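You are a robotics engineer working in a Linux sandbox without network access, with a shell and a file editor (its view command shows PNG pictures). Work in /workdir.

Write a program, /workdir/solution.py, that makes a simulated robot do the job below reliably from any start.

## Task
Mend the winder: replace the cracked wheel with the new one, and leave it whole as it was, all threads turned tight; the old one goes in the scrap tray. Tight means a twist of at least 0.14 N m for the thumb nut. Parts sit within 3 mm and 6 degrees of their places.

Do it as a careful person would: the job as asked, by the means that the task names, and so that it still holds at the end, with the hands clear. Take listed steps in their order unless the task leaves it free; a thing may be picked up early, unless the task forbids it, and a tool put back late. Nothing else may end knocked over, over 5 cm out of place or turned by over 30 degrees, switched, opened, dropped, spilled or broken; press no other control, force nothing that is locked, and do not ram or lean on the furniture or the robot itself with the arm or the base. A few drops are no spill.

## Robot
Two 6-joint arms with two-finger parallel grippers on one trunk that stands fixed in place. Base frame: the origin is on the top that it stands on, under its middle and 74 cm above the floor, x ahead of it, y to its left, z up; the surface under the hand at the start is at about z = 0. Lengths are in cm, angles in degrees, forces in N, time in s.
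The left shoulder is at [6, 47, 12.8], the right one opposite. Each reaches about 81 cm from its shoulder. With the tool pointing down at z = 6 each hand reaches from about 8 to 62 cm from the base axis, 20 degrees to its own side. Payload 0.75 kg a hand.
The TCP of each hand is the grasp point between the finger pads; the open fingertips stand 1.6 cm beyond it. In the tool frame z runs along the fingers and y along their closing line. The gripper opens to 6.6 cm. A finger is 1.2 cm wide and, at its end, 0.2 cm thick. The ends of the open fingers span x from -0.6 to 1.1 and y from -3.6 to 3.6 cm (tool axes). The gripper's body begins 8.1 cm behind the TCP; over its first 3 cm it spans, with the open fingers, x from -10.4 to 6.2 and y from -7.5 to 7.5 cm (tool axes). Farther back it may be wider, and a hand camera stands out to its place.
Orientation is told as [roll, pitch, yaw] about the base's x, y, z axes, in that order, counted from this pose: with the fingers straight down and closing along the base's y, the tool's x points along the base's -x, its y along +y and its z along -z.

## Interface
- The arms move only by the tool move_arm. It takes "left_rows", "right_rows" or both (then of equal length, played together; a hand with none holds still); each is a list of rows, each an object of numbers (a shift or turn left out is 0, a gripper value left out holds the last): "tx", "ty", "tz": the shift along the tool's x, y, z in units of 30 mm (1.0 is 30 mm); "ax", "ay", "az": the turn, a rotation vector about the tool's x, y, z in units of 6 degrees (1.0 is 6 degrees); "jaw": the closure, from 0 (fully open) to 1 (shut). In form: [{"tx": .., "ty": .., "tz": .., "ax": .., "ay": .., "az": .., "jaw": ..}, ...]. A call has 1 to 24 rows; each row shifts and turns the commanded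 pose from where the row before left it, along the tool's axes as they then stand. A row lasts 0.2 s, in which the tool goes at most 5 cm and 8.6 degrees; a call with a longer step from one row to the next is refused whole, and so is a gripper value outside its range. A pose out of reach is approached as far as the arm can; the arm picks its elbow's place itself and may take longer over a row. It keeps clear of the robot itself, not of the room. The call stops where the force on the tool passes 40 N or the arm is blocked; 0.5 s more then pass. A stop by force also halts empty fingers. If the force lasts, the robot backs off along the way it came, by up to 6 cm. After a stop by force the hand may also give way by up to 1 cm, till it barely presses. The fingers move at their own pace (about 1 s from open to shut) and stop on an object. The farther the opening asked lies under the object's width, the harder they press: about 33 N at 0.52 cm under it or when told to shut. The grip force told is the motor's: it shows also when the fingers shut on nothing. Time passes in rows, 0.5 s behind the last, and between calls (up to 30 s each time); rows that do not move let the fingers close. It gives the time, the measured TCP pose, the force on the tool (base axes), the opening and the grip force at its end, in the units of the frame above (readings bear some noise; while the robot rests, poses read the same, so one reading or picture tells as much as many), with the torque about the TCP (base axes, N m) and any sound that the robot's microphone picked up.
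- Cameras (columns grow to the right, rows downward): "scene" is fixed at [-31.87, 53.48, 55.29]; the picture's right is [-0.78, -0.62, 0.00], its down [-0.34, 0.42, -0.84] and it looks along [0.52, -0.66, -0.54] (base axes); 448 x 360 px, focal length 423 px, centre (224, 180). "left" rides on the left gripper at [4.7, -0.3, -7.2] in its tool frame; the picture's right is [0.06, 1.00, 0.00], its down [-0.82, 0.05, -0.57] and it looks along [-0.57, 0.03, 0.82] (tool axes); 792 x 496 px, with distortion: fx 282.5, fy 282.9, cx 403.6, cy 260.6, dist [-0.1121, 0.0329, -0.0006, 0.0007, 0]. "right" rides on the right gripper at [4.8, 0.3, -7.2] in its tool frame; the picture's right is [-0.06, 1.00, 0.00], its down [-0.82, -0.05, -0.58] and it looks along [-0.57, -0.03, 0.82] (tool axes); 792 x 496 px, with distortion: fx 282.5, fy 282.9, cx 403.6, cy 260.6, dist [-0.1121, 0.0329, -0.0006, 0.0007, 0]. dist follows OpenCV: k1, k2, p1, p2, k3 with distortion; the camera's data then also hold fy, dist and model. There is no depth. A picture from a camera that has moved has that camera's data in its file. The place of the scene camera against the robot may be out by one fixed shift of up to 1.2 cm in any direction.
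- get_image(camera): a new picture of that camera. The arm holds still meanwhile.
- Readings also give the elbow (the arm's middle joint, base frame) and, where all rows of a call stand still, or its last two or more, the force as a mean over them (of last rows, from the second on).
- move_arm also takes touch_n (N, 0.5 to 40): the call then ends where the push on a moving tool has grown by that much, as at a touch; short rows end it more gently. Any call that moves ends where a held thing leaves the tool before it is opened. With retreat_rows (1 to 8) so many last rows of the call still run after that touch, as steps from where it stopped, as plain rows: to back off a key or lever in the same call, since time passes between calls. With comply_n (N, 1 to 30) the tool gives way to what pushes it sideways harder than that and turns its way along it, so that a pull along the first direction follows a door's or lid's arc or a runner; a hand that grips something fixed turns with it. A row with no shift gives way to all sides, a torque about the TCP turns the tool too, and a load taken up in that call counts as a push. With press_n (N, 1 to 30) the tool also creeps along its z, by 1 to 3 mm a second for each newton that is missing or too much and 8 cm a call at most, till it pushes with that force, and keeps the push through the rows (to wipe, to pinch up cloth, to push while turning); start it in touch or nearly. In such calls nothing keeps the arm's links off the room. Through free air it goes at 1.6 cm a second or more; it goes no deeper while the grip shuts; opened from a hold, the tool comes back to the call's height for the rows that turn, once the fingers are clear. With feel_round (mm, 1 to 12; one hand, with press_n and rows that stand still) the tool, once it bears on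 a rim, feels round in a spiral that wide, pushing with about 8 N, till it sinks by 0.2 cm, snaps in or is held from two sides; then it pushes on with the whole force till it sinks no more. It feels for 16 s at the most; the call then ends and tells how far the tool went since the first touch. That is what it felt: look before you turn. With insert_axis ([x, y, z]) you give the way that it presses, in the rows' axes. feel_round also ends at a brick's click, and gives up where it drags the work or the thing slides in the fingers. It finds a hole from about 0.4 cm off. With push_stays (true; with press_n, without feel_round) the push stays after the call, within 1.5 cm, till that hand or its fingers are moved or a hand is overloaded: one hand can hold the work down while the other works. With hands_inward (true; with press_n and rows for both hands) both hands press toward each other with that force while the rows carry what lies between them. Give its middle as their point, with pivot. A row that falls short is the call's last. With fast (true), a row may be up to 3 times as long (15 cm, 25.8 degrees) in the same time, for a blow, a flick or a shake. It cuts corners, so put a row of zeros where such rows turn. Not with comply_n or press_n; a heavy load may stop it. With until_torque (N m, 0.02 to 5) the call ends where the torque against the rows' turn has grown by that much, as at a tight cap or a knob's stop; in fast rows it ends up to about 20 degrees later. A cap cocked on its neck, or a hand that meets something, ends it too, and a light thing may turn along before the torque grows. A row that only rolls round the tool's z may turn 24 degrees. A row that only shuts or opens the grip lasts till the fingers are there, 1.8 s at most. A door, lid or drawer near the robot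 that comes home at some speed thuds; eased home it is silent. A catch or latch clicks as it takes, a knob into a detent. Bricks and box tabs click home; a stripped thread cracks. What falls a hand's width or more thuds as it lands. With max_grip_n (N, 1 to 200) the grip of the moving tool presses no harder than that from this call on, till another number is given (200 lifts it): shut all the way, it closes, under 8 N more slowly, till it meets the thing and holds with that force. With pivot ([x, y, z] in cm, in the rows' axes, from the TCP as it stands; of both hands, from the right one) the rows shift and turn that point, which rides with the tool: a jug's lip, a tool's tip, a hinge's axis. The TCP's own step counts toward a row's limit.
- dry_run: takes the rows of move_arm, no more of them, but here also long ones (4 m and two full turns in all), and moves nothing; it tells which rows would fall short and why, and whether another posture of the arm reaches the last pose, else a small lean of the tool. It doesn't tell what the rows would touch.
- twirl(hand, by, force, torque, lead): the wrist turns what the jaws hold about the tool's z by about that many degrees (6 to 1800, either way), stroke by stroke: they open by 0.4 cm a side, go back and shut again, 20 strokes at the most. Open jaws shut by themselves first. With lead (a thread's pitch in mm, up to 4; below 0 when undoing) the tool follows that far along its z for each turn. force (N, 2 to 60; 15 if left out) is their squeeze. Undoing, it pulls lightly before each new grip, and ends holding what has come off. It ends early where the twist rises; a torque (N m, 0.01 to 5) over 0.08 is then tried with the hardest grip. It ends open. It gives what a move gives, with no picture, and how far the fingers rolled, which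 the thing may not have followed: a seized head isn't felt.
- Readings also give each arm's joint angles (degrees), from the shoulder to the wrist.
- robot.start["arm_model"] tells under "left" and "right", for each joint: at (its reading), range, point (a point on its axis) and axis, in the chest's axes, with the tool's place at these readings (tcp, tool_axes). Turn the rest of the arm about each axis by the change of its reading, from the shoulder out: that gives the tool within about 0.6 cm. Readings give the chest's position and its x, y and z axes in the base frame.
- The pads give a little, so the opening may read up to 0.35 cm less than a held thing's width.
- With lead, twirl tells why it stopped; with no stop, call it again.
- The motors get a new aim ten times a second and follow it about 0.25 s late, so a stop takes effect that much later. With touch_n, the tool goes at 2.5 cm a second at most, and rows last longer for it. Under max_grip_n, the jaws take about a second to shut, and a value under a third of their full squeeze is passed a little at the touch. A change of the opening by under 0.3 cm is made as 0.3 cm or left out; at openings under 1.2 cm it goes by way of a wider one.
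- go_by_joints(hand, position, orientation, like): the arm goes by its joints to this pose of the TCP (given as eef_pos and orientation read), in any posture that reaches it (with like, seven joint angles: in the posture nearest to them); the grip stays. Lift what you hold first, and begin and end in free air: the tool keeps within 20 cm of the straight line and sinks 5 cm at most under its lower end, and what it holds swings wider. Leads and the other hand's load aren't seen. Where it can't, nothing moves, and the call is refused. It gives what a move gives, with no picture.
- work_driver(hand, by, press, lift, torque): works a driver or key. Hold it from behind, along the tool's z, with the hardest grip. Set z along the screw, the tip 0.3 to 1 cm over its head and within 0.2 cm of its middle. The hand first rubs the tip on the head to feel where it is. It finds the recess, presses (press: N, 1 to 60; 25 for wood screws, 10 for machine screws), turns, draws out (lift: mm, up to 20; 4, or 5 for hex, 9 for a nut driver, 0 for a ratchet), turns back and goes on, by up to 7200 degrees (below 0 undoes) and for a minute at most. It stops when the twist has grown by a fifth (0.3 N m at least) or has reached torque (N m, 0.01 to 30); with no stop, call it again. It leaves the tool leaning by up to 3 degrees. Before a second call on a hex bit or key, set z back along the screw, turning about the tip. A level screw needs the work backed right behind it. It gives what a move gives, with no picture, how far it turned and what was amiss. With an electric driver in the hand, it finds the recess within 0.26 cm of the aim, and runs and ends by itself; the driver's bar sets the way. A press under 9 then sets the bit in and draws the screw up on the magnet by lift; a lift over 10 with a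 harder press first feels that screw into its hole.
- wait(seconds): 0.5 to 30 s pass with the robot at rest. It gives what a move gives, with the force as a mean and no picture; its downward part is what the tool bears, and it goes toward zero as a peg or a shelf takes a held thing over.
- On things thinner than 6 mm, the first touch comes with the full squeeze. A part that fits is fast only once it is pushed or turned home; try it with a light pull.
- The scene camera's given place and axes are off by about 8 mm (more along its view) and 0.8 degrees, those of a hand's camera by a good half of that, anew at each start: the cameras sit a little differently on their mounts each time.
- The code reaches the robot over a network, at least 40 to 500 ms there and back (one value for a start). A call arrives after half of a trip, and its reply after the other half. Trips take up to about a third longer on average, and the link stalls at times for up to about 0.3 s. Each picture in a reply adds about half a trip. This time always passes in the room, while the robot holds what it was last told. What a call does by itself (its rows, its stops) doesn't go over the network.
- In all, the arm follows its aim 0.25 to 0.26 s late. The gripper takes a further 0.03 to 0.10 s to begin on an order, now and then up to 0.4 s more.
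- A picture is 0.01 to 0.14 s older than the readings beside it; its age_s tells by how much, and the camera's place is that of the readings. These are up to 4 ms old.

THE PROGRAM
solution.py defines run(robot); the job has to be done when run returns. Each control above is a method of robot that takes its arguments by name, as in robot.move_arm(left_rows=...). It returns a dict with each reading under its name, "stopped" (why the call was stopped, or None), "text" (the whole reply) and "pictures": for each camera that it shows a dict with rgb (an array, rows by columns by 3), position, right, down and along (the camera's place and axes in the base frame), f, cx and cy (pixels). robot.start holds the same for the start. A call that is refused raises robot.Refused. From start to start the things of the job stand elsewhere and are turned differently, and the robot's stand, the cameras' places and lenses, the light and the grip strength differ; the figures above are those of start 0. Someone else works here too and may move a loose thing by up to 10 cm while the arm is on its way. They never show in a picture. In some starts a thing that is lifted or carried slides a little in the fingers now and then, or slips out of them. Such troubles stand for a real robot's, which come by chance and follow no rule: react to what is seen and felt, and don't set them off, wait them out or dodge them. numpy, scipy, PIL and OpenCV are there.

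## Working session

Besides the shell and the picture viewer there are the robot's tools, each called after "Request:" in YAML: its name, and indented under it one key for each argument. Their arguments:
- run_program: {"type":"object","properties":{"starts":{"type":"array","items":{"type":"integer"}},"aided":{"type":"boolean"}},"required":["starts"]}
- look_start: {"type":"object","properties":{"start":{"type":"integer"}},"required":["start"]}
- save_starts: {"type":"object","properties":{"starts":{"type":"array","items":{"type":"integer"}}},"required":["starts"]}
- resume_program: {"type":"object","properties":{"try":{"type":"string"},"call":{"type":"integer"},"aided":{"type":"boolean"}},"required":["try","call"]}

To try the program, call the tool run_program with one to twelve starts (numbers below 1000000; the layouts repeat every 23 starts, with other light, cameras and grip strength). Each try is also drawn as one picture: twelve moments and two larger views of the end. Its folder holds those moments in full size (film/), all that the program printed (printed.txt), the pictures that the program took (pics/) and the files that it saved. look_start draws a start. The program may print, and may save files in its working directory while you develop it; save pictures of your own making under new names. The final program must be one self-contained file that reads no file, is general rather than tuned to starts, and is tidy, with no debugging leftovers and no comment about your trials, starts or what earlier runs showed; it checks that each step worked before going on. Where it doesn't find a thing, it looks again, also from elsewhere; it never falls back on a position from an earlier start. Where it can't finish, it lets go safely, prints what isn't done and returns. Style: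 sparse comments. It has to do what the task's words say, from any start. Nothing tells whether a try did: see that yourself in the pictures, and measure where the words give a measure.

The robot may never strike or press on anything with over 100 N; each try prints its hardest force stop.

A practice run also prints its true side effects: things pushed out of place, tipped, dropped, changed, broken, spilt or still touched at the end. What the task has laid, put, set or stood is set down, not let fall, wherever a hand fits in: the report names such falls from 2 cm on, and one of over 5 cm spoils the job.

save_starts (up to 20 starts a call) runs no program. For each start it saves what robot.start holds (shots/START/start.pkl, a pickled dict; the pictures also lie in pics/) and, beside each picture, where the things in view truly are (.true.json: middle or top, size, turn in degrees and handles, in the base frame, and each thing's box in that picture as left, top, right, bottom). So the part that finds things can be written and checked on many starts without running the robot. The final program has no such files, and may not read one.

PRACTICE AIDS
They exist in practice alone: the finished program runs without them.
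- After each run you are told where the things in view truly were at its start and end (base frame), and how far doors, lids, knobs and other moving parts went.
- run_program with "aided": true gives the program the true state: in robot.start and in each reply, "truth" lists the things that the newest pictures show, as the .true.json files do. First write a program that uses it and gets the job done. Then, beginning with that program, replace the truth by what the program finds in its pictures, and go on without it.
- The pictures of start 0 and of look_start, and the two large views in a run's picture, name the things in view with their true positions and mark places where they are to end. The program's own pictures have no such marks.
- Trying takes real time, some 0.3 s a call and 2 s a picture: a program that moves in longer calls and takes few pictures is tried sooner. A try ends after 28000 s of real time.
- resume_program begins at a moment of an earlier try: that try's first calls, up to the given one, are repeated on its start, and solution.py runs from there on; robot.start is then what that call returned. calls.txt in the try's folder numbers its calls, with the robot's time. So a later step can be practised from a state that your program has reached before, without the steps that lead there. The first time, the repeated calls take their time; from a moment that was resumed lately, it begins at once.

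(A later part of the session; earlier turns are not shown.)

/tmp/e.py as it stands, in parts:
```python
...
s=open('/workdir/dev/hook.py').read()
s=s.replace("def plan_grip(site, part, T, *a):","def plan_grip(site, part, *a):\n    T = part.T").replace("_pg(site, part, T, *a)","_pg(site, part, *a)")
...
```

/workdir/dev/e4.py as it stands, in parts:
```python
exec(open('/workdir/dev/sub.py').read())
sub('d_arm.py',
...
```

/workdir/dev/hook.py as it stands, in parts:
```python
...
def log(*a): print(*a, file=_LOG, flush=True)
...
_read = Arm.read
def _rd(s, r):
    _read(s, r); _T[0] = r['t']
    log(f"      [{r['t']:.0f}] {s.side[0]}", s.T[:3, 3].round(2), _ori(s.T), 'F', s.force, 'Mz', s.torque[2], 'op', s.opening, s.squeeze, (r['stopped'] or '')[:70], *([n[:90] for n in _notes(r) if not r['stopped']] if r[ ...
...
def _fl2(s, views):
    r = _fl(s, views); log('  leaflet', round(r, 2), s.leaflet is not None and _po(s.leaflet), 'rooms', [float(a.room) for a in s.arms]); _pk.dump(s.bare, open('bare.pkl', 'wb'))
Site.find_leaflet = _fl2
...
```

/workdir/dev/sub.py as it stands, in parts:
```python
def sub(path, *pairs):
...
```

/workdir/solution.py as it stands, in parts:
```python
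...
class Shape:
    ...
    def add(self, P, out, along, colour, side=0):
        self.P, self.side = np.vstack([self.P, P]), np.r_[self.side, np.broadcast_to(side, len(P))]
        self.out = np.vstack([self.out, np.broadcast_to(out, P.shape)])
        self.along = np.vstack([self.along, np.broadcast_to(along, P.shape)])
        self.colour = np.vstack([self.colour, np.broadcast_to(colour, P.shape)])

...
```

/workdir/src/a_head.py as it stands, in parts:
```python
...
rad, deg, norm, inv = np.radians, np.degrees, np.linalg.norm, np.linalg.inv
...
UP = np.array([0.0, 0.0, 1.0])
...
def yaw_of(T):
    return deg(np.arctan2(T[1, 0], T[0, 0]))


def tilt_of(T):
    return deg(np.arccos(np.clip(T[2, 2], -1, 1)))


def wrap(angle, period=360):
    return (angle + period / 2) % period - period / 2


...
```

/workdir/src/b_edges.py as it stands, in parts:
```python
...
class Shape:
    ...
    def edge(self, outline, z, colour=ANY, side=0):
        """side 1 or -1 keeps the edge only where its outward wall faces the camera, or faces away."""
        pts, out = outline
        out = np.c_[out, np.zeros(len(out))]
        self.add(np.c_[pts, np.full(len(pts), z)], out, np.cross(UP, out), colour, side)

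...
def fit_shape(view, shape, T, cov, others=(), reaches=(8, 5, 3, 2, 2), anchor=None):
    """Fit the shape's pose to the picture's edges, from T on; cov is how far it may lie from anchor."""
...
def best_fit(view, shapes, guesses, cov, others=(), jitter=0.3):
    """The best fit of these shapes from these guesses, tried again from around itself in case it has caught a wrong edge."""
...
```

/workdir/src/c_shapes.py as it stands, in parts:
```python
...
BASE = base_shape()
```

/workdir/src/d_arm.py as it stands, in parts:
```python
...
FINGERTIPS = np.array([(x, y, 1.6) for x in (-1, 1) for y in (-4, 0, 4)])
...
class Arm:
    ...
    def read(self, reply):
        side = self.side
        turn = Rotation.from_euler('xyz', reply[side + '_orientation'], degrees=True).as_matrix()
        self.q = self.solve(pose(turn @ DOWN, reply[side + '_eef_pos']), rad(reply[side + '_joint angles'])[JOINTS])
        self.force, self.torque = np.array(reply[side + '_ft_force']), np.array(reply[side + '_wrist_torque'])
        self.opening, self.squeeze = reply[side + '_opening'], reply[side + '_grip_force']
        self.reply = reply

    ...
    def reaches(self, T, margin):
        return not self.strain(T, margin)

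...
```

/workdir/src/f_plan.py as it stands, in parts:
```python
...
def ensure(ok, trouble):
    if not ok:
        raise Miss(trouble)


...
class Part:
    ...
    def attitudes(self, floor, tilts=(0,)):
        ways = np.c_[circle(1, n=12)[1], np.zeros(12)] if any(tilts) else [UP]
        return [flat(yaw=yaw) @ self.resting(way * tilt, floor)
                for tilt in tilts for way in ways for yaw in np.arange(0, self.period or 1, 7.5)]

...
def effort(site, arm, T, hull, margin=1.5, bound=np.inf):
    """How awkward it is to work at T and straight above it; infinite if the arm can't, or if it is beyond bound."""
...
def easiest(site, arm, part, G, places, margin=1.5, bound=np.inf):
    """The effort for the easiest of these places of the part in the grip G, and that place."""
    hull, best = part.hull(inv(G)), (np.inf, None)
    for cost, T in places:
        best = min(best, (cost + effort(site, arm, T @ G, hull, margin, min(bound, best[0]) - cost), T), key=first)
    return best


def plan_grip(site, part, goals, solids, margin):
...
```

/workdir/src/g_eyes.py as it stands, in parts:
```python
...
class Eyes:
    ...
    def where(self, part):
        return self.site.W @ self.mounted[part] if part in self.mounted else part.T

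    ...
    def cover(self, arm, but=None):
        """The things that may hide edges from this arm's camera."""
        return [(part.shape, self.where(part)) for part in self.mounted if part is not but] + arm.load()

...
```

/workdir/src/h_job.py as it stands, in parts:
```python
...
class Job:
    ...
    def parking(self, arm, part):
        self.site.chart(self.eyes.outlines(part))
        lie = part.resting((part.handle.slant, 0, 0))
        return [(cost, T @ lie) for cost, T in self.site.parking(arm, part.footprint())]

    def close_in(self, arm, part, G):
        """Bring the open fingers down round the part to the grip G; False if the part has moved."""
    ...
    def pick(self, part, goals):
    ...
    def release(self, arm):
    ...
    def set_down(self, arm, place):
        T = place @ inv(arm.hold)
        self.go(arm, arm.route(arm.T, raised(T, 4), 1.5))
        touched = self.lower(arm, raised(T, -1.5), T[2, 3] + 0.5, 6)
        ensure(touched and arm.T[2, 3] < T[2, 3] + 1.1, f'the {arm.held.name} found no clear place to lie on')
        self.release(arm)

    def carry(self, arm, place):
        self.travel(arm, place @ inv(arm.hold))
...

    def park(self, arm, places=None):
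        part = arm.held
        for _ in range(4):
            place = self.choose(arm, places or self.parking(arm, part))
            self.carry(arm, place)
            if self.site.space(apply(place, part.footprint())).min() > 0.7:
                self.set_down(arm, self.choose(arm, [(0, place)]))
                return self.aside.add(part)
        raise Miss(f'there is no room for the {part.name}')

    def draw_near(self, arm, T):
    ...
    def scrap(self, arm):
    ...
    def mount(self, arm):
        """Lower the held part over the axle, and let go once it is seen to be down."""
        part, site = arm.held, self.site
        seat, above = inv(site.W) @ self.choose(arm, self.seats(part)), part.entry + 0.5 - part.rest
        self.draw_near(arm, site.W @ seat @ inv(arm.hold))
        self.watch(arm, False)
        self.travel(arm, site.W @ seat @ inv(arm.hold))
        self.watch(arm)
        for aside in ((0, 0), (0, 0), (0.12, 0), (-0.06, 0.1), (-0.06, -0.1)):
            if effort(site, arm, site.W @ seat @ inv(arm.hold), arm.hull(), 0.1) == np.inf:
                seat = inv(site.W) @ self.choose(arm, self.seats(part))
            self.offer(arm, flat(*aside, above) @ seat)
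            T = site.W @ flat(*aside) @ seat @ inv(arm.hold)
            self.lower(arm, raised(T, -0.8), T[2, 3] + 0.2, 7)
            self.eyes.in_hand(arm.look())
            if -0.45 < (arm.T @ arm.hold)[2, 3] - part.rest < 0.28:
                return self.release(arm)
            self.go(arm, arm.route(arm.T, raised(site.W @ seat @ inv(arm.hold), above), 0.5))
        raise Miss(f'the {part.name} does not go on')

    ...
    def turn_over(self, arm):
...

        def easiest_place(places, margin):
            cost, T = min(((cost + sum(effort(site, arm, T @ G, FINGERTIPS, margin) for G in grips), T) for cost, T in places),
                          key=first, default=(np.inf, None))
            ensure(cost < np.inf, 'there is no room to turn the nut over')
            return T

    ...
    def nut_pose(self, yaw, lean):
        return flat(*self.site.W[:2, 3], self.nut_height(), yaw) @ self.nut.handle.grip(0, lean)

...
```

```bash
cd /workdir; cp -r src src_bak6; cat src/*.py > /tmp/final.py; python -m pyflakes /tmp/final.py 2>&1 | head; awk 'length > 120 {print FILENAME": "FNR": "length}' src/*.py | wc -l; awk 'length > 120 {print FILENAME":"FNR": "$0}' src/*.py; cat dev/sub.py
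```

```text
python3.13: No module named pyflakes
24
src/b_edges.py:122:         uv = np.stack([x * s + 2 * p1 * x * y + p2 * (r + 2 * x * x), y * s + p1 * (r + 2 * y * y) + 2 * p2 * x * y], -1)
src/b_edges.py:148:         facing = (shape.side * ((eye - shape.P) * shape.out).sum(1) >= 0) & (abs(eye @ shape.axis) >= shape.cone * norm(eye))
src/b_edges.py:240:     """The best fit of these shapes from these guesses, tried again from around itself in case it has caught a wrong edge."""
src/b_edges.py:278:             maps[level, direction, colour] = cv2.blur(cv2.dilate(strength / (strength + 0.1), np.ones((2, 2))), (2, 2), anchor=(0, 0))
src/c_shapes.py:24:     knuckle = [(2.4, 0.5, -4.2), (2.6, 4.2, -4.2), (3.1, 0.5, -5), (3.1, 4.2, -5), (-2, 0.7, -6), (-2, 4.2, -6), (2.5, 4.2, -6)]
src/c_shapes.py:47:     S.cylinders += [(0, 0, 0.5, 1.8, 7.4), (5.45, 0, 1, 1, 4.2), (10.2, 3.8, 0.25, 1.4, 6.5), (10, -2.8, 0.8, 1.4, 2.85)]
src/c_shapes.py:71:         S.boxes += [np.sort([(-2.05, 1.5 * s, 0), (2.05, 6.35 * s, 0.95)], 0), np.sort([(1.5 * s, -1.5, 0), (2.05 * s, 1.5, 0.95)], 0)]
src/d_arm.py:188:         best = max((fit_shape(view, shape, T, cov, (), (24, 16, 10, 6, 4, 2, 2), np.eye(4)) for T in guesses), key=lambda f: f.count)
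src/e_site.py:94:         """The tent-folded leaflet, if it stands beyond the winder: there the bare table ends along its front's outline."""
src/e_site.py:97:                           + [(s * (TENT[0] + 1.2 * d), TENT[1] * (u - 1), TENT[2] * u) for s in (-1, 1) for u in up]) for d in (1.5, -0.7)]
src/f_plan.py:8: DETOURS = [np.zeros(3)] + [np.multiply(way, size) for size in (4, 8, 12) for way in ((-1, 1, 0), (1, 0, 0), (0.6, -0.6, -0.6), (0, -1, 0))]
src/f_plan.py:47:                          for x in np.linspace(-0.3 - 0.37 * h, 0.75 + 0.2 * h, 4) for y in np.linspace(-0.2, 0.45 + 0.45 * h, 4)])
src/f_plan.py:75:         """The part's pose when it is tilted by this rotation vector (degrees) and its lowest point is at the height floor."""
src/f_plan.py:105:     return cost if cost < bound and room > 1.2 + 0.4 * margin and arm.reaches(T, margin) and arm.reaches(top, margin) else np.inf
src/f_plan.py:155:     """Tool poses from start to goal that keep within reach and clear of the leaflet; else the best there are, slowly."""
src/g_eyes.py:48:         return [apply(part.T, part.shape.P) for part in self.things if part.seen and part is not but and part not in self.mounted]
src/g_eyes.py:52:         return [(BASE, self.site.W)] + [(part.shape, self.where(part)) for part in self.things if part.seen and part is not but]
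src/g_eyes.py:63:         fit = best_fit(view, [part.shape] if part in self.mounted else part.faces, [self.where(part)], cov, self.cover(view.arm, part))
src/g_eyes.py:75:             rounds += [(top, axle, 1, part.attitudes(part.seat + 0.3))] + [(top, centre, 14, part.attitudes(z)) for z in (2.4, 4.4)]
src/h_job.py:197:         options = [(part.handles[0], goals)] + [(handle, lambda arm: self.parking(arm, part)) for handle in part.handles]
src/h_job.py:328:             cost, T = min(((cost + sum(effort(site, arm, T @ G, FINGERTIPS, margin) for G in grips), T) for cost, T in places),
src/h_job.py:386:         ensure(self.close_in(arm, self.nut, inv(self.eyes.where(self.nut)) @ self.nut_pose(yaw, lean)), 'the nut has moved')
src/h_job.py:447:         return norm(T[:3, 3] - UP * part.seat) < 0.3 and tilt_of(T) < 5 and not (part.period and abs(wrap(yaw_of(T), part.period)) > 5)
src/h_job.py:517:         left = [f'the {part.name} is not {"tight" if part is self.nut else "in its place"}' for part in self.stack if not self.seated(part)]
def sub(path, *pairs):
    path = path if '/' in path else '/workdir/src/' + path
    s = open(path).read()
    for old, new in pairs:
        if isinstance(old, tuple):
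            assert s.count(old[0]) == 1, (s.count(old[0]), old[0]); i = s.index(old[0]); j = s.index(old[1], i + 1) if old[1] else len(s)
            s = s[:i] + new + s[j:]
        else:
            assert s.count(old) == 1, (s.count(old), old); s = s.replace(old, new)
    open(path, 'w').write(s)
```

```bash
cd /workdir; cat > /tmp/t1.py <<'EOF'
exec(open('/workdir/dev/sub.py').read())
sub('b_edges.py',
("""        uv = np.stack([x * s + 2 * p1 * x * y + p2 * (r + 2 * x * x), y * s + p1 * (r + 2 * y * y) + 2 * p2 * x * y], -1)
        return uv * self.f + self.centre
""", """        u = x * s + 2 * p1 * x * y + p2 * (r + 2 * x * x)
        v = y * s + p1 * (r + 2 * y * y) + 2 * p2 * x * y
        return np.stack([u, v], -1) * self.f + self.centre
"""),
("""        facing = (shape.side * ((eye - shape.P) * shape.out).sum(1) >= 0) & (abs(eye @ shape.axis) >= shape.cone * norm(eye))
""", """        facing = shape.side * ((eye - shape.P) * shape.out).sum(1) >= 0
        facing &= abs(eye @ shape.axis) >= shape.cone * norm(eye)
"""),
("""The best fit of these shapes from these guesses, tried again from around itself in case it has caught a wrong edge.""",
 """The best fit of these shapes from these guesses, redone from nearby in case it has caught a wrong edge."""),
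("""            maps[level, direction, colour] = cv2.blur(cv2.dilate(strength / (strength + 0.1), np.ones((2, 2))), (2, 2), anchor=(0, 0))
""", """            strength = cv2.dilate(strength / (strength + 0.1), np.ones((2, 2)))
            maps[level, direction, colour] = cv2.blur(strength, (2, 2), anchor=(0, 0))
"""))
sub('c_shapes.py',
("""(3.1, 4.2, -5), (-2, 0.7, -6), (-2, 4.2, -6), (2.5, 4.2, -6)]""", """(3.1, 4.2, -5),
               (-2, 0.7, -6), (-2, 4.2, -6), (2.5, 4.2, -6)]"""),
("""(5.45, 0, 1, 1, 4.2), (10.2""", """(5.45, 0, 1, 1, 4.2),
                    (10.2"""),
("""6.35 * s, 0.95)], 0), np.sort""", """6.35 * s, 0.95)], 0),
                    np.sort"""))
sub('d_arm.py',
("""        best = max((fit_shape(view, shape, T, cov, (), (24, 16, 10, 6, 4, 2, 2), np.eye(4)) for T in guesses), key=lambda f: f.count)
""", """        fits = [fit_shape(view, shape, T, cov, (), (24, 16, 10, 6, 4, 2, 2), np.eye(4)) for T in guesses]
        best = max(fits, key=lambda f: f.count)
"""))
sub('e_site.py',
("""The tent-folded leaflet, if it stands beyond the winder: there the bare table ends along its front's outline.""",
 """Place the tent-folded leaflet, if it stands beyond the winder: the bare table ends along its outline."""),
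("""for s in (-1, 1) for u in up]) for d in (1.5, -0.7)]""", """for s in (-1, 1) for u in up])
                 for d in (1.5, -0.7)]"""),
("""yaw)
        return best
""", """yaw)
"""))
sub('f_plan.py',
("""for size in (4, 8, 12) for way""", """for size in (4, 8, 12)
                           for way"""),
("""0.75 + 0.2 * h, 4) for y in""", """0.75 + 0.2 * h, 4)
                         for y in"""),
("""The part's pose when it is tilted by this rotation vector (degrees) and its lowest point is at the height floor.""",
 """The part's pose when tilted by this rotation vector (degrees), with its lowest point at the height floor."""),
("""    return cost if cost < bound and room > 1.2 + 0.4 * margin and arm.reaches(T, margin) and arm.reaches(top, margin) else np.inf
""", """    possible = cost < bound and room > 1.2 + 0.4 * margin and arm.reaches(T, margin) and arm.reaches(top, margin)
    return cost if possible else np.inf
"""),
("""Tool poses from start to goal that keep within reach and clear of the leaflet; else the best there are, slowly.""",
 """Tool poses from start to goal, within reach and clear of the leaflet; else the best there are, slowly."""))
sub('g_eyes.py',
("""for part in self.things if part.seen and part is not but and part not in self.mounted]""",
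 """for part in self.things
                if part.seen and part is not but and part not in self.mounted]"""),
("""        return [(BASE, self.site.W)] + [(part.shape, self.where(part)) for part in self.things if part.seen and part is not but]
""", """        others = [part for part in self.things if part.seen and part is not but]
        return [(BASE, self.site.W)] + [(part.shape, self.where(part)) for part in others]
"""),
("""        fit = best_fit(view, [part.shape] if part in self.mounted else part.faces, [self.where(part)], cov, self.cover(view.arm, part))
""", """        faces = [part.shape] if part in self.mounted else part.faces
        fit = best_fit(view, faces, [self.where(part)], cov, self.cover(view.arm, part))
"""),
("""part.attitudes(part.seat + 0.3))] + [(top, centre, 14""", """part.attitudes(part.seat + 0.3))]
            rounds += [(top, centre, 14"""))
sub('h_job.py',
("""        options = [(part.handles[0], goals)] + [(handle, lambda arm: self.parking(arm, part)) for handle in part.handles]
""", """        options = [(part.handles[0], goals)] + [(handle, self.parking) for handle in part.handles]
"""),
("""        \"\"\"An arm and a grip, and whether they suit one of goals(arm) or only a move to a better place.\"\"\"""",
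 """        \"\"\"An arm and a grip, and whether they suit one of goals(arm, part) or only a move to a better place.\"\"\""""),
(("        def easiest_place(places, margin):", "            ensure(cost < np.inf, 'there is no room to turn"),
"""        def easiest_place(places, margin):
            costs = [(cost + sum(effort(site, arm, T @ G, FINGERTIPS, margin) for G in grips), T) for cost, T in places]
            cost, T = min(costs, key=first, default=(np.inf, None))
"""),
("""        ensure(self.close_in(arm, self.nut, inv(self.eyes.where(self.nut)) @ self.nut_pose(yaw, lean)), 'the nut has moved')
""", """        G = inv(self.eyes.where(self.nut)) @ self.nut_pose(yaw, lean)
        ensure(self.close_in(arm, self.nut, G), 'the nut has moved')
"""),
("""        return norm(T[:3, 3] - UP * part.seat) < 0.3 and tilt_of(T) < 5 and not (part.period and abs(wrap(yaw_of(T), part.period)) > 5)
""", """        askew = part.period and abs(wrap(yaw_of(T), part.period)) > 5
        return norm(T[:3, 3] - UP * part.seat) < 0.3 and tilt_of(T) < 5 and not askew
"""),
(""" "in its place"}' for part in self.stack""", """ "in its place"}'
                for part in self.stack"""))
EOF
python /tmp/t1.py; grep -n "tray_places\|self.seats\|self.parking\|goals" src/*.py; awk 'length > 120 {print FILENAME":"FNR": "$0}' src/*.py
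```

```text
src/f_plan.py:119:def plan_grip(site, part, goals, solids, margin):
src/f_plan.py:120:    """The arm and the grip that best take the part to one of goals(arm), with the fingers clear of the solids."""
src/f_plan.py:121:    best, places, fingers = (np.inf, None, None), {arm: goals(arm) for arm in site.arms}, part.handle.fingers()
src/h_job.py:193:    def choose_grip(self, part, goals):
src/h_job.py:194:        """An arm and a grip, and whether they suit one of goals(arm, part) or only a move to a better place."""
src/h_job.py:197:        options = [(part.handles[0], goals)] + [(handle, self.parking) for handle in part.handles]
src/h_job.py:205:                return arm, G, places is goals
src/h_job.py:209:    def pick(self, part, goals):
src/h_job.py:211:            arm, G, direct = self.choose_grip(part, goals)
src/h_job.py:264:            place = self.choose(arm, places or self.parking(arm, part))
src/h_job.py:277:    def tray_places(self, arm=None):
src/h_job.py:282:            self.draw_near(arm, self.choose(arm, self.tray_places()) @ inv(arm.hold))
src/h_job.py:285:        place = self.choose(arm, self.tray_places())
src/h_job.py:303:        seat, above = inv(site.W) @ self.choose(arm, self.seats(part)), part.entry + 0.5 - part.rest
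src/h_job.py:310:                seat = inv(site.W) @ self.choose(arm, self.seats(part))
src/h_job.py:455:            self.park(self.pick(part, lambda arm: self.parking(arm, part)))
src/h_job.py:458:        self.scrap(self.pick(part, self.tray_places))
src/h_job.py:461:        arm = self.pick(part, lambda arm: self.seats(part))
src/h_job.py:476:        for _, place in self.parking(arm, part):
```

```bash
cd /workdir; cat > /tmp/t2.py <<'EOF'
exec(open('/workdir/dev/sub.py').read())
sub('h_job.py',
("""        options = [(part.handles[0], goals)] + [(handle, self.parking) for handle in part.handles]
""", """        options = [(part.handles[0], goals)]
        options += [(handle, lambda arm: self.parking(arm, part)) for handle in part.handles]
"""),
("goals(arm, part) or only", "goals(arm) or only"),
("def tray_places(self, arm=None):", "def tray_places(self):"),
("self.scrap(self.pick(part, self.tray_places))", "self.scrap(self.pick(part, lambda arm: self.tray_places()))"),
("    def park(self, arm, places=None):", "    def park(self, arm, places=None):"),
("""                return self.aside.add(part)
""", """                self.aside.add(part)
                return
"""),
("""                return self.release(arm)
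""", """                self.release(arm)
                return
"""))
sub('/workdir/dev/hook.py', ("log('  leaflet', round(r, 2), ", "log('  leaflet', "))
EOF
python /tmp/t2.py; cat src/*.py > solution.py; python -m py_compile solution.py; awk 'length > 120' solution.py
python - <<'EOF'
import ast, re, collections
src = open('/workdir/solution.py').read()
tree = ast.parse(src)
names = collections.Counter(re.findall(r'[A-Za-z_]\w*', src))
for node in ast.walk(tree):
    if isinstance(node, (ast.FunctionDef, ast.ClassDef)) and names[node.name] < 2: print('unused def', node.name)
    if isinstance(node, ast.Name) and isinstance(node.ctx, ast.Store) and names[node.id] < 2: print('unused name', node.id)
    if isinstance(node, ast.Attribute) and isinstance(node.ctx, ast.Store) and names[node.attr] < 2: print('unused attr', node.attr)
    if isinstance(node, ast.FunctionDef):
        used = collections.Counter(n.id for n in ast.walk(node) if isinstance(n, ast.Name) and isinstance(n.ctx, ast.Load))
        for a in node.args.args:
            if a.arg != 'self' and not used[a.arg]: print('unused arg', node.name, a.arg)
        for n in ast.walk(node):
            if isinstance(n, ast.Name) and isinstance(n.ctx, ast.Store) and n.id != '_' and not used[n.id]: print('unused local', node.name, n.id)
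attrs = collections.Counter(n.attr for n in ast.walk(tree) if isinstance(n, ast.Attribute) and isinstance(n.ctx, ast.Load))
for n in ast.walk(tree):
    if isinstance(n, ast.Attribute) and isinstance(n.ctx, ast.Store) and not attrs[n.attr]: print('attr never read', n.attr)
    if isinstance(n, ast.FunctionDef) and not attrs[n.name] and not any(isinstance(m, ast.Name) and m.id == n.name for m in ast.walk(tree)): print('never called', n.name)
EOF
grep -n "truth\|open(\|pickle" solution.py; wc solution.py
```

```text
never called __init__
never called __init__
never called __init__
never called __init__
never called __init__
never called __init__
never called __init__
never called __init__
never called __init__
attr never read torque
 1713 10159 79673 solution.py
```

```bash
cd /workdir; cat > /tmp/t3.py <<'EOF'
exec(open('/workdir/dev/sub.py').read())
sub('d_arm.py',
("""        self.force, self.torque = np.array(reply[side + '_ft_force']), np.array(reply[side + '_wrist_torque'])
""", """        self.force = np.array(reply[side + '_ft_force'])
"""))
sub('/workdir/dev/hook.py', ("    _read(s, r); _T[0] = r['t']", "    _read(s, r); _T[0] = r['t']; s.torque = np.array(r[s.side + '_wrist_torque'])"))
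EOF
python /tmp/t3.py; cat src/*.py > solution.py; python -m py_compile solution.py; cp solution.py final_v1.py; md5sum solution.py
```

```text
1469904cdb70cfb7839ab37b387a291a  solution.py
```

Request:
run_program:
  starts: [188,189,190,191,192,193,194,195,196,197,198,199]

```text
start 188: the program ran to its end; ended at 1177 s after 689 calls; force stops 0; side effects: none; picture: runs/047_start188/film.png
truly, at the start (base frame, cm): bobbin winder middle [13.0, 0.2, 3.8], turned -86.0 degrees; new wheel middle [15.0, -24.4, 2.5], turned 163.0 degrees; bearing bridge middle [12.8, 3.2, 4.1], turned -86.0 degrees; crank middle [12.8, 3.7, 7.2], turned -86.0 degrees; thumb nut middle [12.8, 3.2, 7.0], turned -86.0 degrees; cracked wheel middle [12.8, 3.2, 3.5], turned -86.0 degrees; scrap tray top [17.9, 27.9, 0.4], turned -121.0 degrees; winder leaflet middle [43.4, -4.6, 13.3], turned -85.0 degrees; scrap tray middle [17.9, 27.9, 1.3], turned -121.0 degrees; spare wheel board middle [19.5, -22.8, 1.0], turned -102.0 degrees
truly, at the end (base frame, cm): bobbin winder middle [13.0, 0.7, 3.8], turned -86.0 degrees; new wheel middle [12.8, 3.7, 3.5], turned 147.0 degrees; bearing bridge middle [12.9, 3.8, 4.1], turned -86.0 degrees; crank middle [12.7, 4.2, 7.2], turned -85.0 degrees; thumb nut middle [12.8, 3.7, 7.0], turned -98.0 degrees; cracked wheel middle [17.6, 28.2, 2.1], turned -101.0 degrees; scrap tray top [17.9, 27.9, 0.4], turned -121.0 degrees; scrap tray middle [17.9, 27.9, 1.3], turned -121.0 degrees; spare wheel board middle [19.5, -22.8, 1.0], turned -102.0 degrees; winder leaflet middle [43.4, -4.6, 13.3], turned -85.0 degrees
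The winder is mended and the cracked wheel is in the scrap tray.

start 189: the program ran to its end; ended at 899 s after 529 calls; force stops 0; side effects: none; picture: runs/047_start189/film.png
truly, at the start (base frame, cm): bobbin winder middle [17.5, 3.0, 3.8], turned -85.0 degrees; new wheel middle [19.1, -24.7, 2.5], turned -63.0 degrees; bearing bridge middle [17.2, 6.0, 4.1], turned -85.0 degrees; crank middle [17.2, 6.5, 7.2], turned -85.0 degrees; thumb nut middle [17.2, 6.0, 7.0], turned -85.0 degrees; cracked wheel middle [17.2, 6.0, 3.5], turned -85.0 degrees; scrap tray top [14.1, 25.7, 0.4], turned -108.0 degrees; winder leaflet middle [39.0, -2.5, 13.3], turned -88.0 degrees; spare wheel board middle [15.7, -18.8, 1.0], turned -103.0 degrees; scrap tray middle [14.1, 25.7, 1.3], turned -108.0 degrees
truly, at the end (base frame, cm): bobbin winder middle [17.4, 3.3, 3.8], turned -85.0 degrees; new wheel middle [17.1, 6.2, 3.5], turned -117.0 degrees; bearing bridge middle [17.1, 6.3, 4.1], turned -85.0 degrees; crank middle [17.1, 6.8, 7.2], turned -85.0 degrees; thumb nut middle [17.1, 6.3, 7.0], turned -152.0 degrees; cracked wheel middle [14.1, 25.9, 2.1], turned -81.0 degrees; scrap tray top [14.1, 25.7, 0.4], turned -108.0 degrees; scrap tray middle [14.1, 25.7, 1.3], turned -108.0 degrees; spare wheel board middle [15.7, -18.8, 1.0], turned -103.0 degrees; winder leaflet middle [39.0, -2.5, 13.3], turned -88.0 degrees
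The winder is mended and the cracked wheel is in the scrap tray.

start 190: the program ran to its end; ended at 852 s after 441 calls; force stops 0; side effects: none; picture: runs/047_start190/film.png
truly, at the start (base frame, cm): bobbin winder middle [23.2, -7.3, 3.8], turned -100.0 degrees; new wheel middle [23.9, -28.9, 2.5], turned 33.0 degrees; bearing bridge middle [23.7, -4.3, 4.1], turned -100.0 degrees; crank middle [23.8, -3.8, 7.2], turned -100.0 degrees; thumb nut middle [23.7, -4.3, 7.0], turned -100.0 degrees; cracked wheel middle [23.7, -4.3, 3.5], turned -100.0 degrees; scrap tray top [13.1, 14.5, 0.4], turned -107.0 degrees; winder leaflet middle [45.2, -8.7, 13.3], turned -96.0 degrees; spare wheel board middle [19.5, -30.3, 1.0], turned -95.0 degrees; scrap tray middle [13.1, 14.5, 1.3], turned -107.0 degrees
truly, at the end (base frame, cm): bobbin winder middle [23.2, -7.3, 3.8], turned -100.0 degrees; new wheel middle [23.7, -4.3, 3.5], turned 31.0 degrees; bearing bridge middle [23.7, -4.2, 4.1], turned -100.0 degrees; crank middle [23.8, -3.7, 7.2], turned -98.0 degrees; thumb nut middle [23.7, -4.3, 7.0], turned -171.0 degrees; cracked wheel middle [13.1, 14.8, 2.1], turned 170.0 degrees; scrap tray top [13.1, 14.5, 0.4], turned -107.0 degrees; spare wheel board middle [19.5, -30.3, 1.0], turned -95.0 degrees; scrap tray middle [13.1, 14.5, 1.3], turned -107.0 degrees; winder leaflet middle [45.2, -8.7, 13.3], turned -96.0 degrees; folded teal t-shirt middle [30.6, 72.6, 3.0], turned -89.0 degrees; folded teal t-shirt middle [31.2, 73.1, 1.0], turned -91.0 degrees
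Trying again: the thumb nut slipped out
The winder is mended and the cracked wheel is in the scrap tray.

start 191: the program ran to its end; ended at 949 s after 467 calls; force stops 0; side effects: none; picture: runs/047_start191/film.png
truly, at the start (base frame, cm): bobbin winder middle [17.1, -8.1, 3.8], turned -72.0 degrees; new wheel middle [14.5, -34.2, 2.4], turned 77.0 degrees; bearing bridge middle [16.2, -5.3, 4.1], turned -72.0 degrees; crank middle [16.1, -4.8, 7.2], turned -72.0 degrees; thumb nut middle [16.2, -5.3, 7.0], turned -72.0 degrees; cracked wheel middle [16.2, -5.3, 3.5], turned -72.0 degrees; scrap tray top [21.1, 16.1, 0.4], turned -106.0 degrees; spare wheel board middle [21.5, -28.8, 1.0], turned -95.0 degrees; folded teal t-shirt middle [30.6, 72.6, 3.0], turned -89.0 degrees; folded teal t-shirt middle [31.2, 73.2, 1.0], turned -91.0 degrees; winder leaflet middle [43.9, -4.0, 13.3], turned -100.0 degrees; scrap tray middle [21.1, 16.1, 1.3], turned -106.0 degrees
truly, at the end (base frame, cm): bobbin winder middle [17.1, -8.1, 3.8], turned -72.0 degrees; new wheel middle [16.2, -5.3, 3.5], turned 34.0 degrees; bearing bridge middle [16.2, -5.3, 4.1], turned -72.0 degrees; crank middle [16.0, -4.8, 7.2], turned -72.0 degrees; thumb nut middle [16.2, -5.3, 7.0], turned -126.0 degrees; cracked wheel middle [21.0, 16.3, 2.1], turned -129.0 degrees; scrap tray top [21.1, 16.1, 0.4], turned -106.0 degrees; spare wheel board middle [21.5, -28.8, 1.0], turned -95.0 degrees; scrap tray middle [21.1, 16.1, 1.3], turned -106.0 degrees; winder leaflet middle [43.9, -4.0, 13.3], turned -100.0 degrees; folded teal t-shirt middle [30.6, 72.6, 3.0], turned -89.0 degrees; folded teal t-shirt middle [31.2, 73.2, 1.0], turned -91.0 degrees
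The winder is mended and the cracked wheel is in the scrap tray.

start 192: the program ran to its end; ended at 880 s after 424 calls; force stops 0; side effects: none; picture: runs/047_start192/film.png
truly, at the start (base frame, cm): bobbin winder middle [19.2, -1.9, 3.8], turned -92.0 degrees; new wheel middle [16.8, -27.9, 2.5], turned 120.0 degrees; bearing bridge middle [19.3, 1.1, 4.1], turned -92.0 degrees; crank middle [19.3, 1.6, 7.2], turned -92.0 degrees; thumb nut middle [19.3, 1.1, 7.0], turned -92.0 degrees; cracked wheel middle [19.3, 1.1, 3.5], turned -92.0 degrees; scrap tray top [8.6, 21.7, 0.4], turned -95.0 degrees; winder leaflet middle [40.8, 2.6, 13.3], turned -93.0 degrees; spare wheel board middle [17.1, -21.8, 1.0], turned -65.0 degrees; scrap tray middle [8.6, 21.7, 1.3], turned -95.0 degrees
truly, at the end (base frame, cm): bobbin winder middle [19.2, -1.8, 3.8], turned -92.0 degrees; new wheel middle [19.2, 1.1, 3.5], turned 108.0 degrees; bearing bridge middle [19.2, 1.2, 4.1], turned -92.0 degrees; crank middle [19.3, 1.7, 7.2], turned -92.0 degrees; thumb nut middle [19.3, 1.2, 7.0], turned -54.0 degrees; cracked wheel middle [8.4, 21.4, 2.1], turned -90.0 degrees; scrap tray top [8.3, 21.7, 0.4], turned -96.0 degrees; spare wheel board middle [17.1, -21.8, 1.0], turned -64.0 degrees; scrap tray middle [8.3, 21.7, 1.3], turned -96.0 degrees; winder leaflet middle [40.8, 2.6, 13.3], turned -93.0 degrees
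Trying again: the left arm was stopped: out of reach
The winder is mended and the cracked wheel is in the scrap tray.

start 193: the program ran to its end; ended at 948 s after 519 calls; force stops 0; side effects: none; picture: runs/047_start193/film.png
truly, at the start (base frame, cm): bobbin winder middle [15.2, -2.6, 3.8], turned 105.0 degrees; new wheel middle [0.2, 26.0, 2.4], turned -1.0 degrees; bearing bridge middle [16.0, -5.5, 4.1], turned 105.0 degrees; crank middle [16.1, -6.0, 7.2], turned 105.0 degrees; thumb nut middle [16.0, -5.5, 7.0], turned 105.0 degrees; cracked wheel middle [16.0, -5.5, 3.5], turned 105.0 degrees; scrap tray top [6.1, -24.5, 0.4], turned 71.0 degrees; spare wheel board middle [6.0, 20.8, 1.0], turned 84.0 degrees; scrap tray middle [6.1, -24.5, 1.3], turned 71.0 degrees
truly, at the end (base frame, cm): bobbin winder middle [15.2, -2.7, 3.8], turned 104.0 degrees; new wheel middle [15.9, -5.6, 3.5], turned 144.0 degrees; bearing bridge middle [15.9, -5.5, 4.1], turned 104.0 degrees; crank middle [16.0, -6.1, 7.2], turned 104.0 degrees; thumb nut middle [15.9, -5.6, 7.0], turned -54.0 degrees; cracked wheel middle [5.9, -24.7, 2.1], turned 112.0 degrees; scrap tray top [6.1, -24.5, 0.4], turned 71.0 degrees; scrap tray middle [6.1, -24.5, 1.3], turned 71.0 degrees; spare wheel board middle [6.0, 20.8, 1.0], turned 84.0 degrees
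The winder is mended and the cracked wheel is in the scrap tray.

start 194: the program ran to its end; ended at 1113 s after 569 calls; force stops 0; side effects: none; picture: runs/047_start194/film.png
truly, at the start (base frame, cm): bobbin winder middle [14.3, -0.4, 3.8], turned -80.0 degrees; new wheel middle [13.3, -28.0, 2.4], turned -59.0 degrees; bearing bridge middle [13.8, 2.5, 4.1], turned -80.0 degrees; crank middle [13.7, 3.0, 7.2], turned -80.0 degrees; thumb nut middle [13.8, 2.5, 7.0], turned -80.0 degrees; cracked wheel middle [13.8, 2.5, 3.5], turned -80.0 degrees; scrap tray top [21.7, 20.5, 0.4], turned -93.0 degrees; winder leaflet middle [46.0, 0.3, 13.3], turned -84.0 degrees; scrap tray middle [21.7, 20.5, 1.3], turned -93.0 degrees; spare wheel board middle [20.2, -30.9, 1.0], turned -81.0 degrees
truly, at the end (base frame, cm): bobbin winder middle [14.2, -0.2, 3.8], turned -80.0 degrees; new wheel middle [13.8, 2.8, 3.5], turned -129.0 degrees; bearing bridge middle [13.7, 2.8, 4.1], turned -80.0 degrees; crank middle [13.6, 3.3, 7.2], turned -80.0 degrees; thumb nut middle [13.7, 2.8, 7.0], turned -41.0 degrees; cracked wheel middle [21.7, 20.4, 2.1], turned -59.0 degrees; scrap tray top [21.7, 20.5, 0.4], turned -93.0 degrees; spare wheel board middle [20.2, -30.9, 1.0], turned -81.0 degrees; scrap tray middle [21.7, 20.5, 1.3], turned -93.0 degrees; winder leaflet middle [46.0, 0.3, 13.3], turned -84.0 degrees; folded teal t-shirt middle [30.6, 72.6, 3.0], turned -89.0 degrees; folded teal t-shirt middle [31.2, 73.2, 1.0], turned -91.0 degrees
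The winder is mended and the cracked wheel is in the scrap tray.

start 195: the program ran to its end; ended at 980 s after 535 calls; force stops 0; side effects: none; picture: runs/047_start195/film.png
truly, at the start (base frame, cm): bobbin winder middle [15.3, 0.5, 3.8], turned -86.0 degrees; new wheel middle [12.7, -21.0, 2.2], turned -130.0 degrees; bearing bridge middle [15.1, 3.5, 4.1], turned -86.0 degrees; crank middle [15.0, 4.0, 7.2], turned -86.0 degrees; thumb nut middle [15.1, 3.5, 7.0], turned -86.0 degrees; cracked wheel middle [15.1, 3.5, 3.5], turned -86.0 degrees; scrap tray top [16.4, 24.6, 0.4], turned -69.0 degrees; winder leaflet middle [40.0, -5.6, 13.3], turned -96.0 degrees; scrap tray middle [16.4, 24.6, 1.3], turned -69.0 degrees; spare wheel board middle [18.5, -27.4, 1.0], turned -121.0 degrees
truly, at the end (base frame, cm): bobbin winder middle [15.1, 1.2, 3.8], turned -86.0 degrees; new wheel middle [14.9, 4.2, 3.5], turned -157.0 degrees; bearing bridge middle [14.9, 4.3, 4.1], turned -86.0 degrees; crank middle [14.9, 4.7, 7.2], turned -85.0 degrees; thumb nut middle [14.9, 4.2, 7.0], turned -96.0 degrees; cracked wheel middle [16.2, 24.8, 2.1], turned -89.0 degrees; scrap tray top [16.4, 24.6, 0.4], turned -69.0 degrees; spare wheel board middle [18.5, -27.4, 1.0], turned -121.0 degrees; scrap tray middle [16.4, 24.6, 1.3], turned -69.0 degrees; winder leaflet middle [40.0, -5.6, 13.3], turned -96.0 degrees
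Trying again: the thumb nut is not where it was
The winder is mended and the cracked wheel is in the scrap tray.

start 196: the program ran to its end; ended at 842 s after 428 calls; force stops 0; side effects: none; picture: runs/047_start196/film.png
truly, at the start (base frame, cm): bobbin winder middle [23.7, -3.9, 3.8], turned -105.0 degrees; new wheel middle [21.2, -25.5, 2.5], turned 72.0 degrees; bearing bridge middle [24.4, -1.0, 4.1], turned -105.0 degrees; crank middle [24.6, -0.5, 7.2], turned -105.0 degrees; thumb nut middle [24.4, -1.0, 7.0], turned -105.0 degrees; cracked wheel middle [24.4, -1.0, 3.5], turned -105.0 degrees; scrap tray top [13.9, 17.1, 0.4], turned -69.0 degrees; winder leaflet middle [46.1, 0.0, 13.3], turned -92.0 degrees; spare wheel board middle [23.0, -30.5, 1.0], turned -105.0 degrees; scrap tray middle [13.9, 17.1, 1.3], turned -69.0 degrees
truly, at the end (base frame, cm): bobbin winder middle [23.6, -3.7, 3.8], turned -104.0 degrees; new wheel middle [24.4, -0.8, 3.5], turned 55.0 degrees; bearing bridge middle [24.4, -0.8, 4.1], turned -104.0 degrees; crank middle [24.5, -0.2, 7.2], turned -105.0 degrees; thumb nut middle [24.4, -0.8, 7.0], turned 87.0 degrees; cracked wheel middle [14.1, 17.4, 2.1], turned -108.0 degrees; scrap tray top [13.9, 17.1, 0.4], turned -69.0 degrees; spare wheel board middle [23.0, -30.5, 1.0], turned -105.0 degrees; scrap tray middle [13.9, 17.1, 1.3], turned -69.0 degrees; winder leaflet middle [46.1, 0.0, 13.3], turned -92.0 degrees; folded teal t-shirt middle [30.6, 72.6, 3.0], turned -89.0 degrees; folded teal t-shirt middle [31.2, 73.2, 1.0], turned -91.0 degrees
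Trying again: the new wheel slipped out
The winder is mended and the cracked wheel is in the scrap tray.

start 197: the program ran to its end; ended at 1031 s after 540 calls; force stops 0; side effects: none; picture: runs/047_start197/film.png
truly, at the start (base frame, cm): bobbin winder middle [16.2, -3.8, 3.8], turned -64.0 degrees; new wheel middle [10.5, -26.7, 2.5], turned 148.0 degrees; bearing bridge middle [14.9, -1.1, 4.1], turned -64.0 degrees; crank middle [14.6, -0.7, 7.2], turned -64.0 degrees; thumb nut middle [14.9, -1.1, 7.0], turned -64.0 degrees; cracked wheel middle [14.9, -1.1, 3.5], turned -64.0 degrees; scrap tray top [9.7, 27.5, 0.4], turned -70.0 degrees; winder leaflet middle [40.2, 0.2, 13.3], turned -97.0 degrees; spare wheel board middle [15.7, -26.2, 1.0], turned -87.0 degrees; scrap tray middle [9.7, 27.5, 1.3], turned -70.0 degrees
truly, at the end (base frame, cm): bobbin winder middle [16.1, -3.6, 3.8], turned -64.0 degrees; new wheel middle [14.8, -0.8, 3.5], turned 114.0 degrees; bearing bridge middle [14.8, -0.8, 4.1], turned -65.0 degrees; crank middle [14.6, -0.4, 7.2], turned -64.0 degrees; thumb nut middle [14.8, -0.8, 7.0], turned -87.0 degrees; cracked wheel middle [9.4, 28.4, 2.1], turned -93.0 degrees; scrap tray top [9.7, 27.5, 0.4], turned -70.0 degrees; spare wheel board middle [15.7, -26.2, 1.0], turned -87.0 degrees; scrap tray middle [9.7, 27.5, 1.3], turned -70.0 degrees; winder leaflet middle [40.2, 0.2, 13.3], turned -97.0 degrees
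The winder is mended and the cracked wheel is in the scrap tray.

start 198: the program ran to its end; ended at 649 s after 387 calls; force stops 0; side effects: none; picture: runs/047_start198/film.png
truly, at the start (base frame, cm): bobbin winder middle [21.7, 4.4, 3.8], turned -86.0 degrees; new wheel middle [18.6, -16.7, 2.4], turned 118.0 degrees; bearing bridge middle [21.5, 7.4, 4.1], turned -86.0 degrees; crank middle [21.4, 7.9, 7.2], turned -86.0 degrees; thumb nut middle [21.5, 7.4, 7.0], turned -86.0 degrees; cracked wheel middle [21.5, 7.4, 3.5], turned -86.0 degrees; scrap tray top [15.0, 25.0, 0.4], turned -61.0 degrees; winder leaflet middle [45.0, -0.5, 13.3], turned -79.0 degrees; spare wheel board middle [17.1, -23.2, 1.0], turned -109.0 degrees; scrap tray middle [15.0, 25.0, 1.3], turned -61.0 degrees
truly, at the end (base frame, cm): bobbin winder middle [21.7, 4.4, 3.8], turned -86.0 degrees; new wheel middle [21.5, 7.4, 3.5], turned 32.0 degrees; bearing bridge middle [21.5, 7.5, 4.1], turned -86.0 degrees; crank middle [21.4, 7.9, 7.2], turned -85.0 degrees; thumb nut middle [21.5, 7.4, 7.0], turned -57.0 degrees; cracked wheel middle [15.3, 25.8, 2.1], turned -90.0 degrees; scrap tray top [15.0, 25.0, 0.4], turned -61.0 degrees; scrap tray middle [15.0, 25.0, 1.3], turned -61.0 degrees; spare wheel board middle [17.1, -23.2, 1.0], turned -109.0 degrees; winder leaflet middle [45.0, -0.5, 13.3], turned -79.0 degrees
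The winder is mended and the cracked wheel is in the scrap tray.

start 199: the program ran to its end; ended at 942 s after 482 calls; force stops 0; side effects: none; picture: runs/047_start199/film.png
truly, at the start (base frame, cm): bobbin winder middle [18.5, -7.0, 3.8], turned -58.0 degrees; new wheel middle [25.6, -33.5, 1.7], turned 24.0 degrees; bearing bridge middle [17.0, -4.4, 4.1], turned -58.0 degrees; crank middle [16.7, -4.0, 7.2], turned -58.0 degrees; thumb nut middle [17.0, -4.4, 7.0], turned -58.0 degrees; cracked wheel middle [17.0, -4.4, 3.5], turned -58.0 degrees; scrap tray top [15.7, 22.8, 0.4], turned -69.0 degrees; winder leaflet middle [42.7, -4.2, 13.3], turned -94.0 degrees; scrap tray middle [15.7, 22.8, 1.3], turned -69.0 degrees; spare wheel board middle [14.1, -28.4, 1.0], turned -78.0 degrees
truly, at the end (base frame, cm): bobbin winder middle [18.5, -7.0, 3.8], turned -58.0 degrees; new wheel middle [16.9, -4.5, 3.5], turned 27.0 degrees; bearing bridge middle [16.9, -4.5, 4.1], turned -58.0 degrees; crank middle [16.6, -4.0, 7.2], turned -57.0 degrees; thumb nut middle [16.9, -4.5, 7.0], turned -54.0 degrees; cracked wheel middle [15.4, 22.9, 2.1], turned -121.0 degrees; scrap tray top [15.7, 22.8, 0.4], turned -69.0 degrees; spare wheel board middle [14.1, -28.4, 1.0], turned -78.0 degrees; scrap tray middle [15.7, 22.8, 1.3], turned -69.0 degrees; winder leaflet middle [42.7, -4.2, 13.3], turned -94.0 degrees; folded teal t-shirt middle [30.6, 72.6, 3.0], turned -89.0 degrees; folded teal t-shirt middle [31.2, 73.1, 1.0], turned -91.0 degrees
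The winder is mended and the cracked wheel is in the scrap tray.
```

```bash
cd /workdir; ls runs/047_start190; tail -32 runs/047_start190/calls.txt | cut -c1-260; cat runs/047_start190/printed.txt
```

```text
calls.txt
film
film.png
pics
printed.txt
solution.py
410 777.5 s move_arm
411 778.6 s move_arm
412 779.8 s move_arm
413 781.5 s move_arm
414 791.6 s move_arm
415 792.9 s move_arm
416 798.6 s move_arm
417 799.0 s get_image
418 800.8 s move_arm
419 801.9 s move_arm
420 803.7 s move_arm
421 812.1 s move_arm
422 813.5 s move_arm
423 819.2 s move_arm
424 819.5 s get_image
425 821.8 s move_arm
426 824.0 s move_arm
427 825.3 s move_arm
428 826.8 s move_arm
429 827.2 s get_image
430 829.2 s move_arm
431 831.1 s move_arm
432 832.4 s move_arm
433 834.1 s move_arm
434 840.0 s move_arm
435 840.3 s get_image
436 841.2 s get_image
437 845.0 s move_arm
438 847.6 s move_arm
439 848.0 s get_image
440 848.8 s get_image
441 851.8 s move_arm
Trying again: the thumb nut slipped out
The winder is mended and the cracked wheel is in the scrap tray.
```

View /workdir/runs/047_start195/film.png

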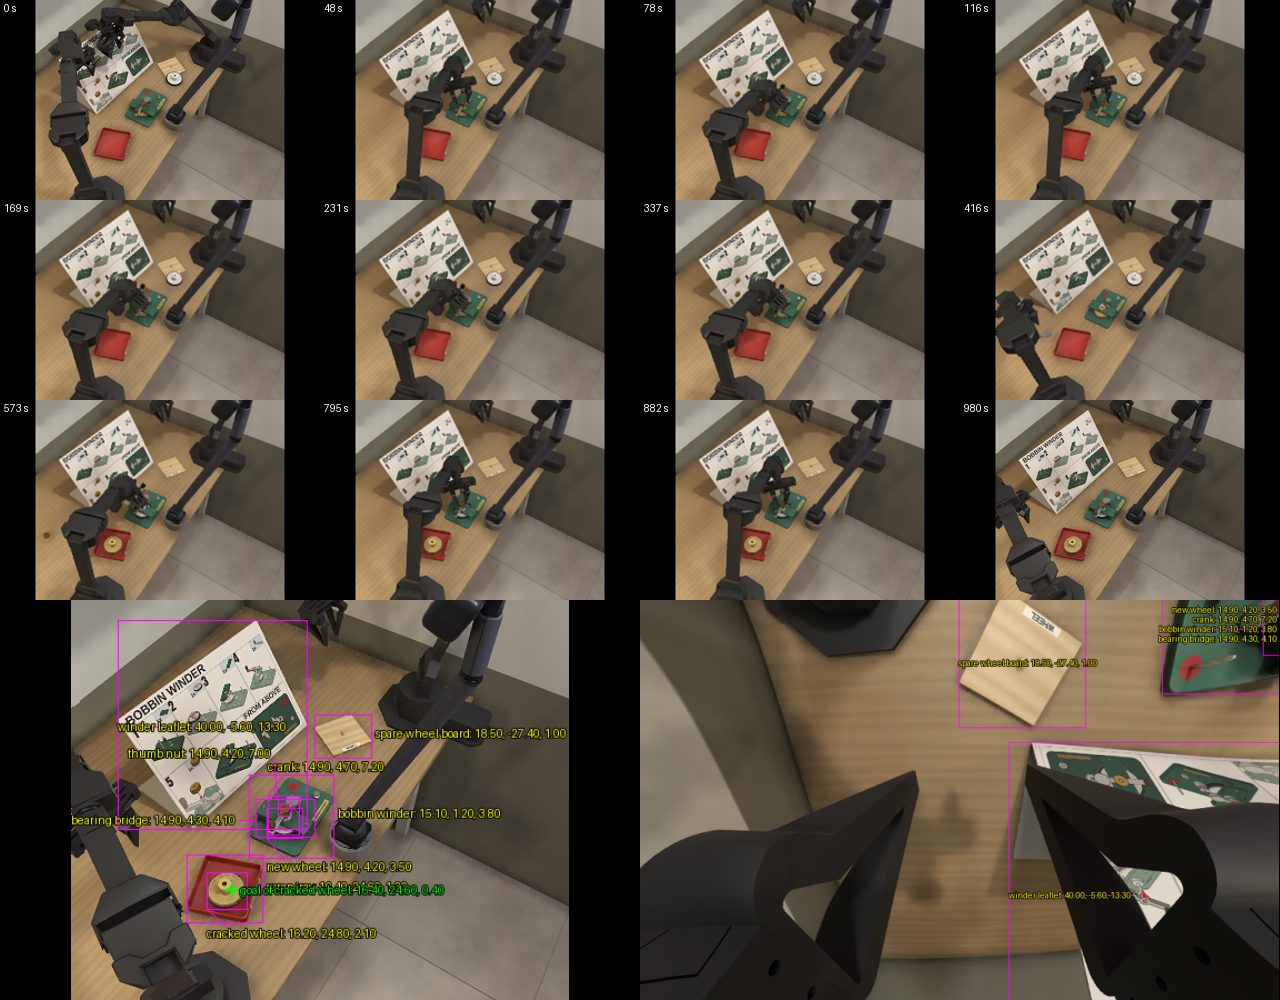

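```bash
cd /workdir; for d in runs/044_start*; do echo "$(basename $d) $(grep -a '  strokes' $d/log.txt | tail -1 | cut -c10-45)"; grep -a '^  stroke ' $d/log.txt | tail -6 | sed 's/.*done//' | tr '\n' '|'; echo; done
```

```text
044_start156  right [  9. -62.  33.] 1.3s
 True turned -95 Mz 0.17| True turned -95 Mz 0.1| True turned -95 Mz 0.12| False turned -84 Mz -0.24| False turned -17 Mz -0.29| True turned -29 Mz 0.36|
044_start157  right [  0. -80. 200.] 0.4s
 True turned -280 Mz 0.11| True turned -279 Mz 0.15| True turned -279 Mz 0.16| False turned -207 Mz -0.33| False turned -11 Mz -0.38| True turned -29 Mz 0.27|
044_start158  left [ 21. -52.  78.] 0.9s
 True turned -130 Mz 0.12| True turned -130 Mz 0.11| True turned -129 Mz 0.2| False turned -13 Mz -0.29| False turned -19 Mz -0.4| True turned -29 Mz 0.33|
044_start159  left [  9. -61.  84.] 1.8s
 True turned -145 Mz 0.14| True turned -145 Mz 0.17| True turned -145 Mz 0.18| False turned -130 Mz -0.21| False turned -17 Mz -0.37| True turned -29 Mz 0.37|
044_start160  left [ 21. -32.  63.] 1.0s
 True turned -95 Mz 0.13| True turned -95 Mz 0.16| True turned -95 Mz 0.11| False turned -67 Mz -0.26| False turned -28 Mz -0.37| True turned -29 Mz 0.39|
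044_start161  left [   0. -230.   50.] 0.3s
 True turned -279 Mz 0.08| True turned -280 Mz 0.09| True turned -279 Mz 0.14| False turned -209 Mz -0.2| False turned -16 Mz -0.38| True turned -28 Mz 0.43|
044_start162  left [ 12. -51.  84.] 1.5s
 True turned -134 Mz 0.12| True turned -135 Mz 0.14| True turned -135 Mz 0.13| False turned -131 Mz -0.23| False turned -19 Mz -0.28| True turned -29 Mz 0.3|
044_start163  left [   0. -228.   52.] 0.4s
 True turned -279 Mz 0.17| True turned -279 Mz 0.14| True turned -279 Mz 0.23| False turned -12 Mz -0.19| False turned -27 Mz -0.28| True turned -29 Mz 0.47|
044_start164  left [   0. -229.   51.] 0.3s
 True turned -279 Mz 0.12| True turned -279 Mz 0.11| True turned -280 Mz 0.16| False turned -271 Mz -0.24| False turned -13 Mz -0.33| True turned -29 Mz 0.34|
044_start165  left [ 21. -22.  53.] 0.5s
 True turned -75 Mz 0.1| False turned -72 Mz -0.33| True turned -30 Mz 0.36| False turned -14 Mz -0.27| False turned -12 Mz -0.41| True turned -29 Mz 0.34|
044_start166  left [  9. -51.  84.] 1.4s
 True turned -135 Mz 0.1| True turned -135 Mz 0.14| True turned -135 Mz 0.16| False turned -134 Mz -0.23| False turned -13 Mz -0.24| True turned -29 Mz 0.3|
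044_start167  right [  0. -88. 192.] 0.6s
 True turned -279 Mz 0.13| True turned -279 Mz 0.09| True turned -279 Mz 0.14| False turned -271 Mz -0.22| False turned -8 Mz -0.25| True turned -29 Mz 0.49|
```

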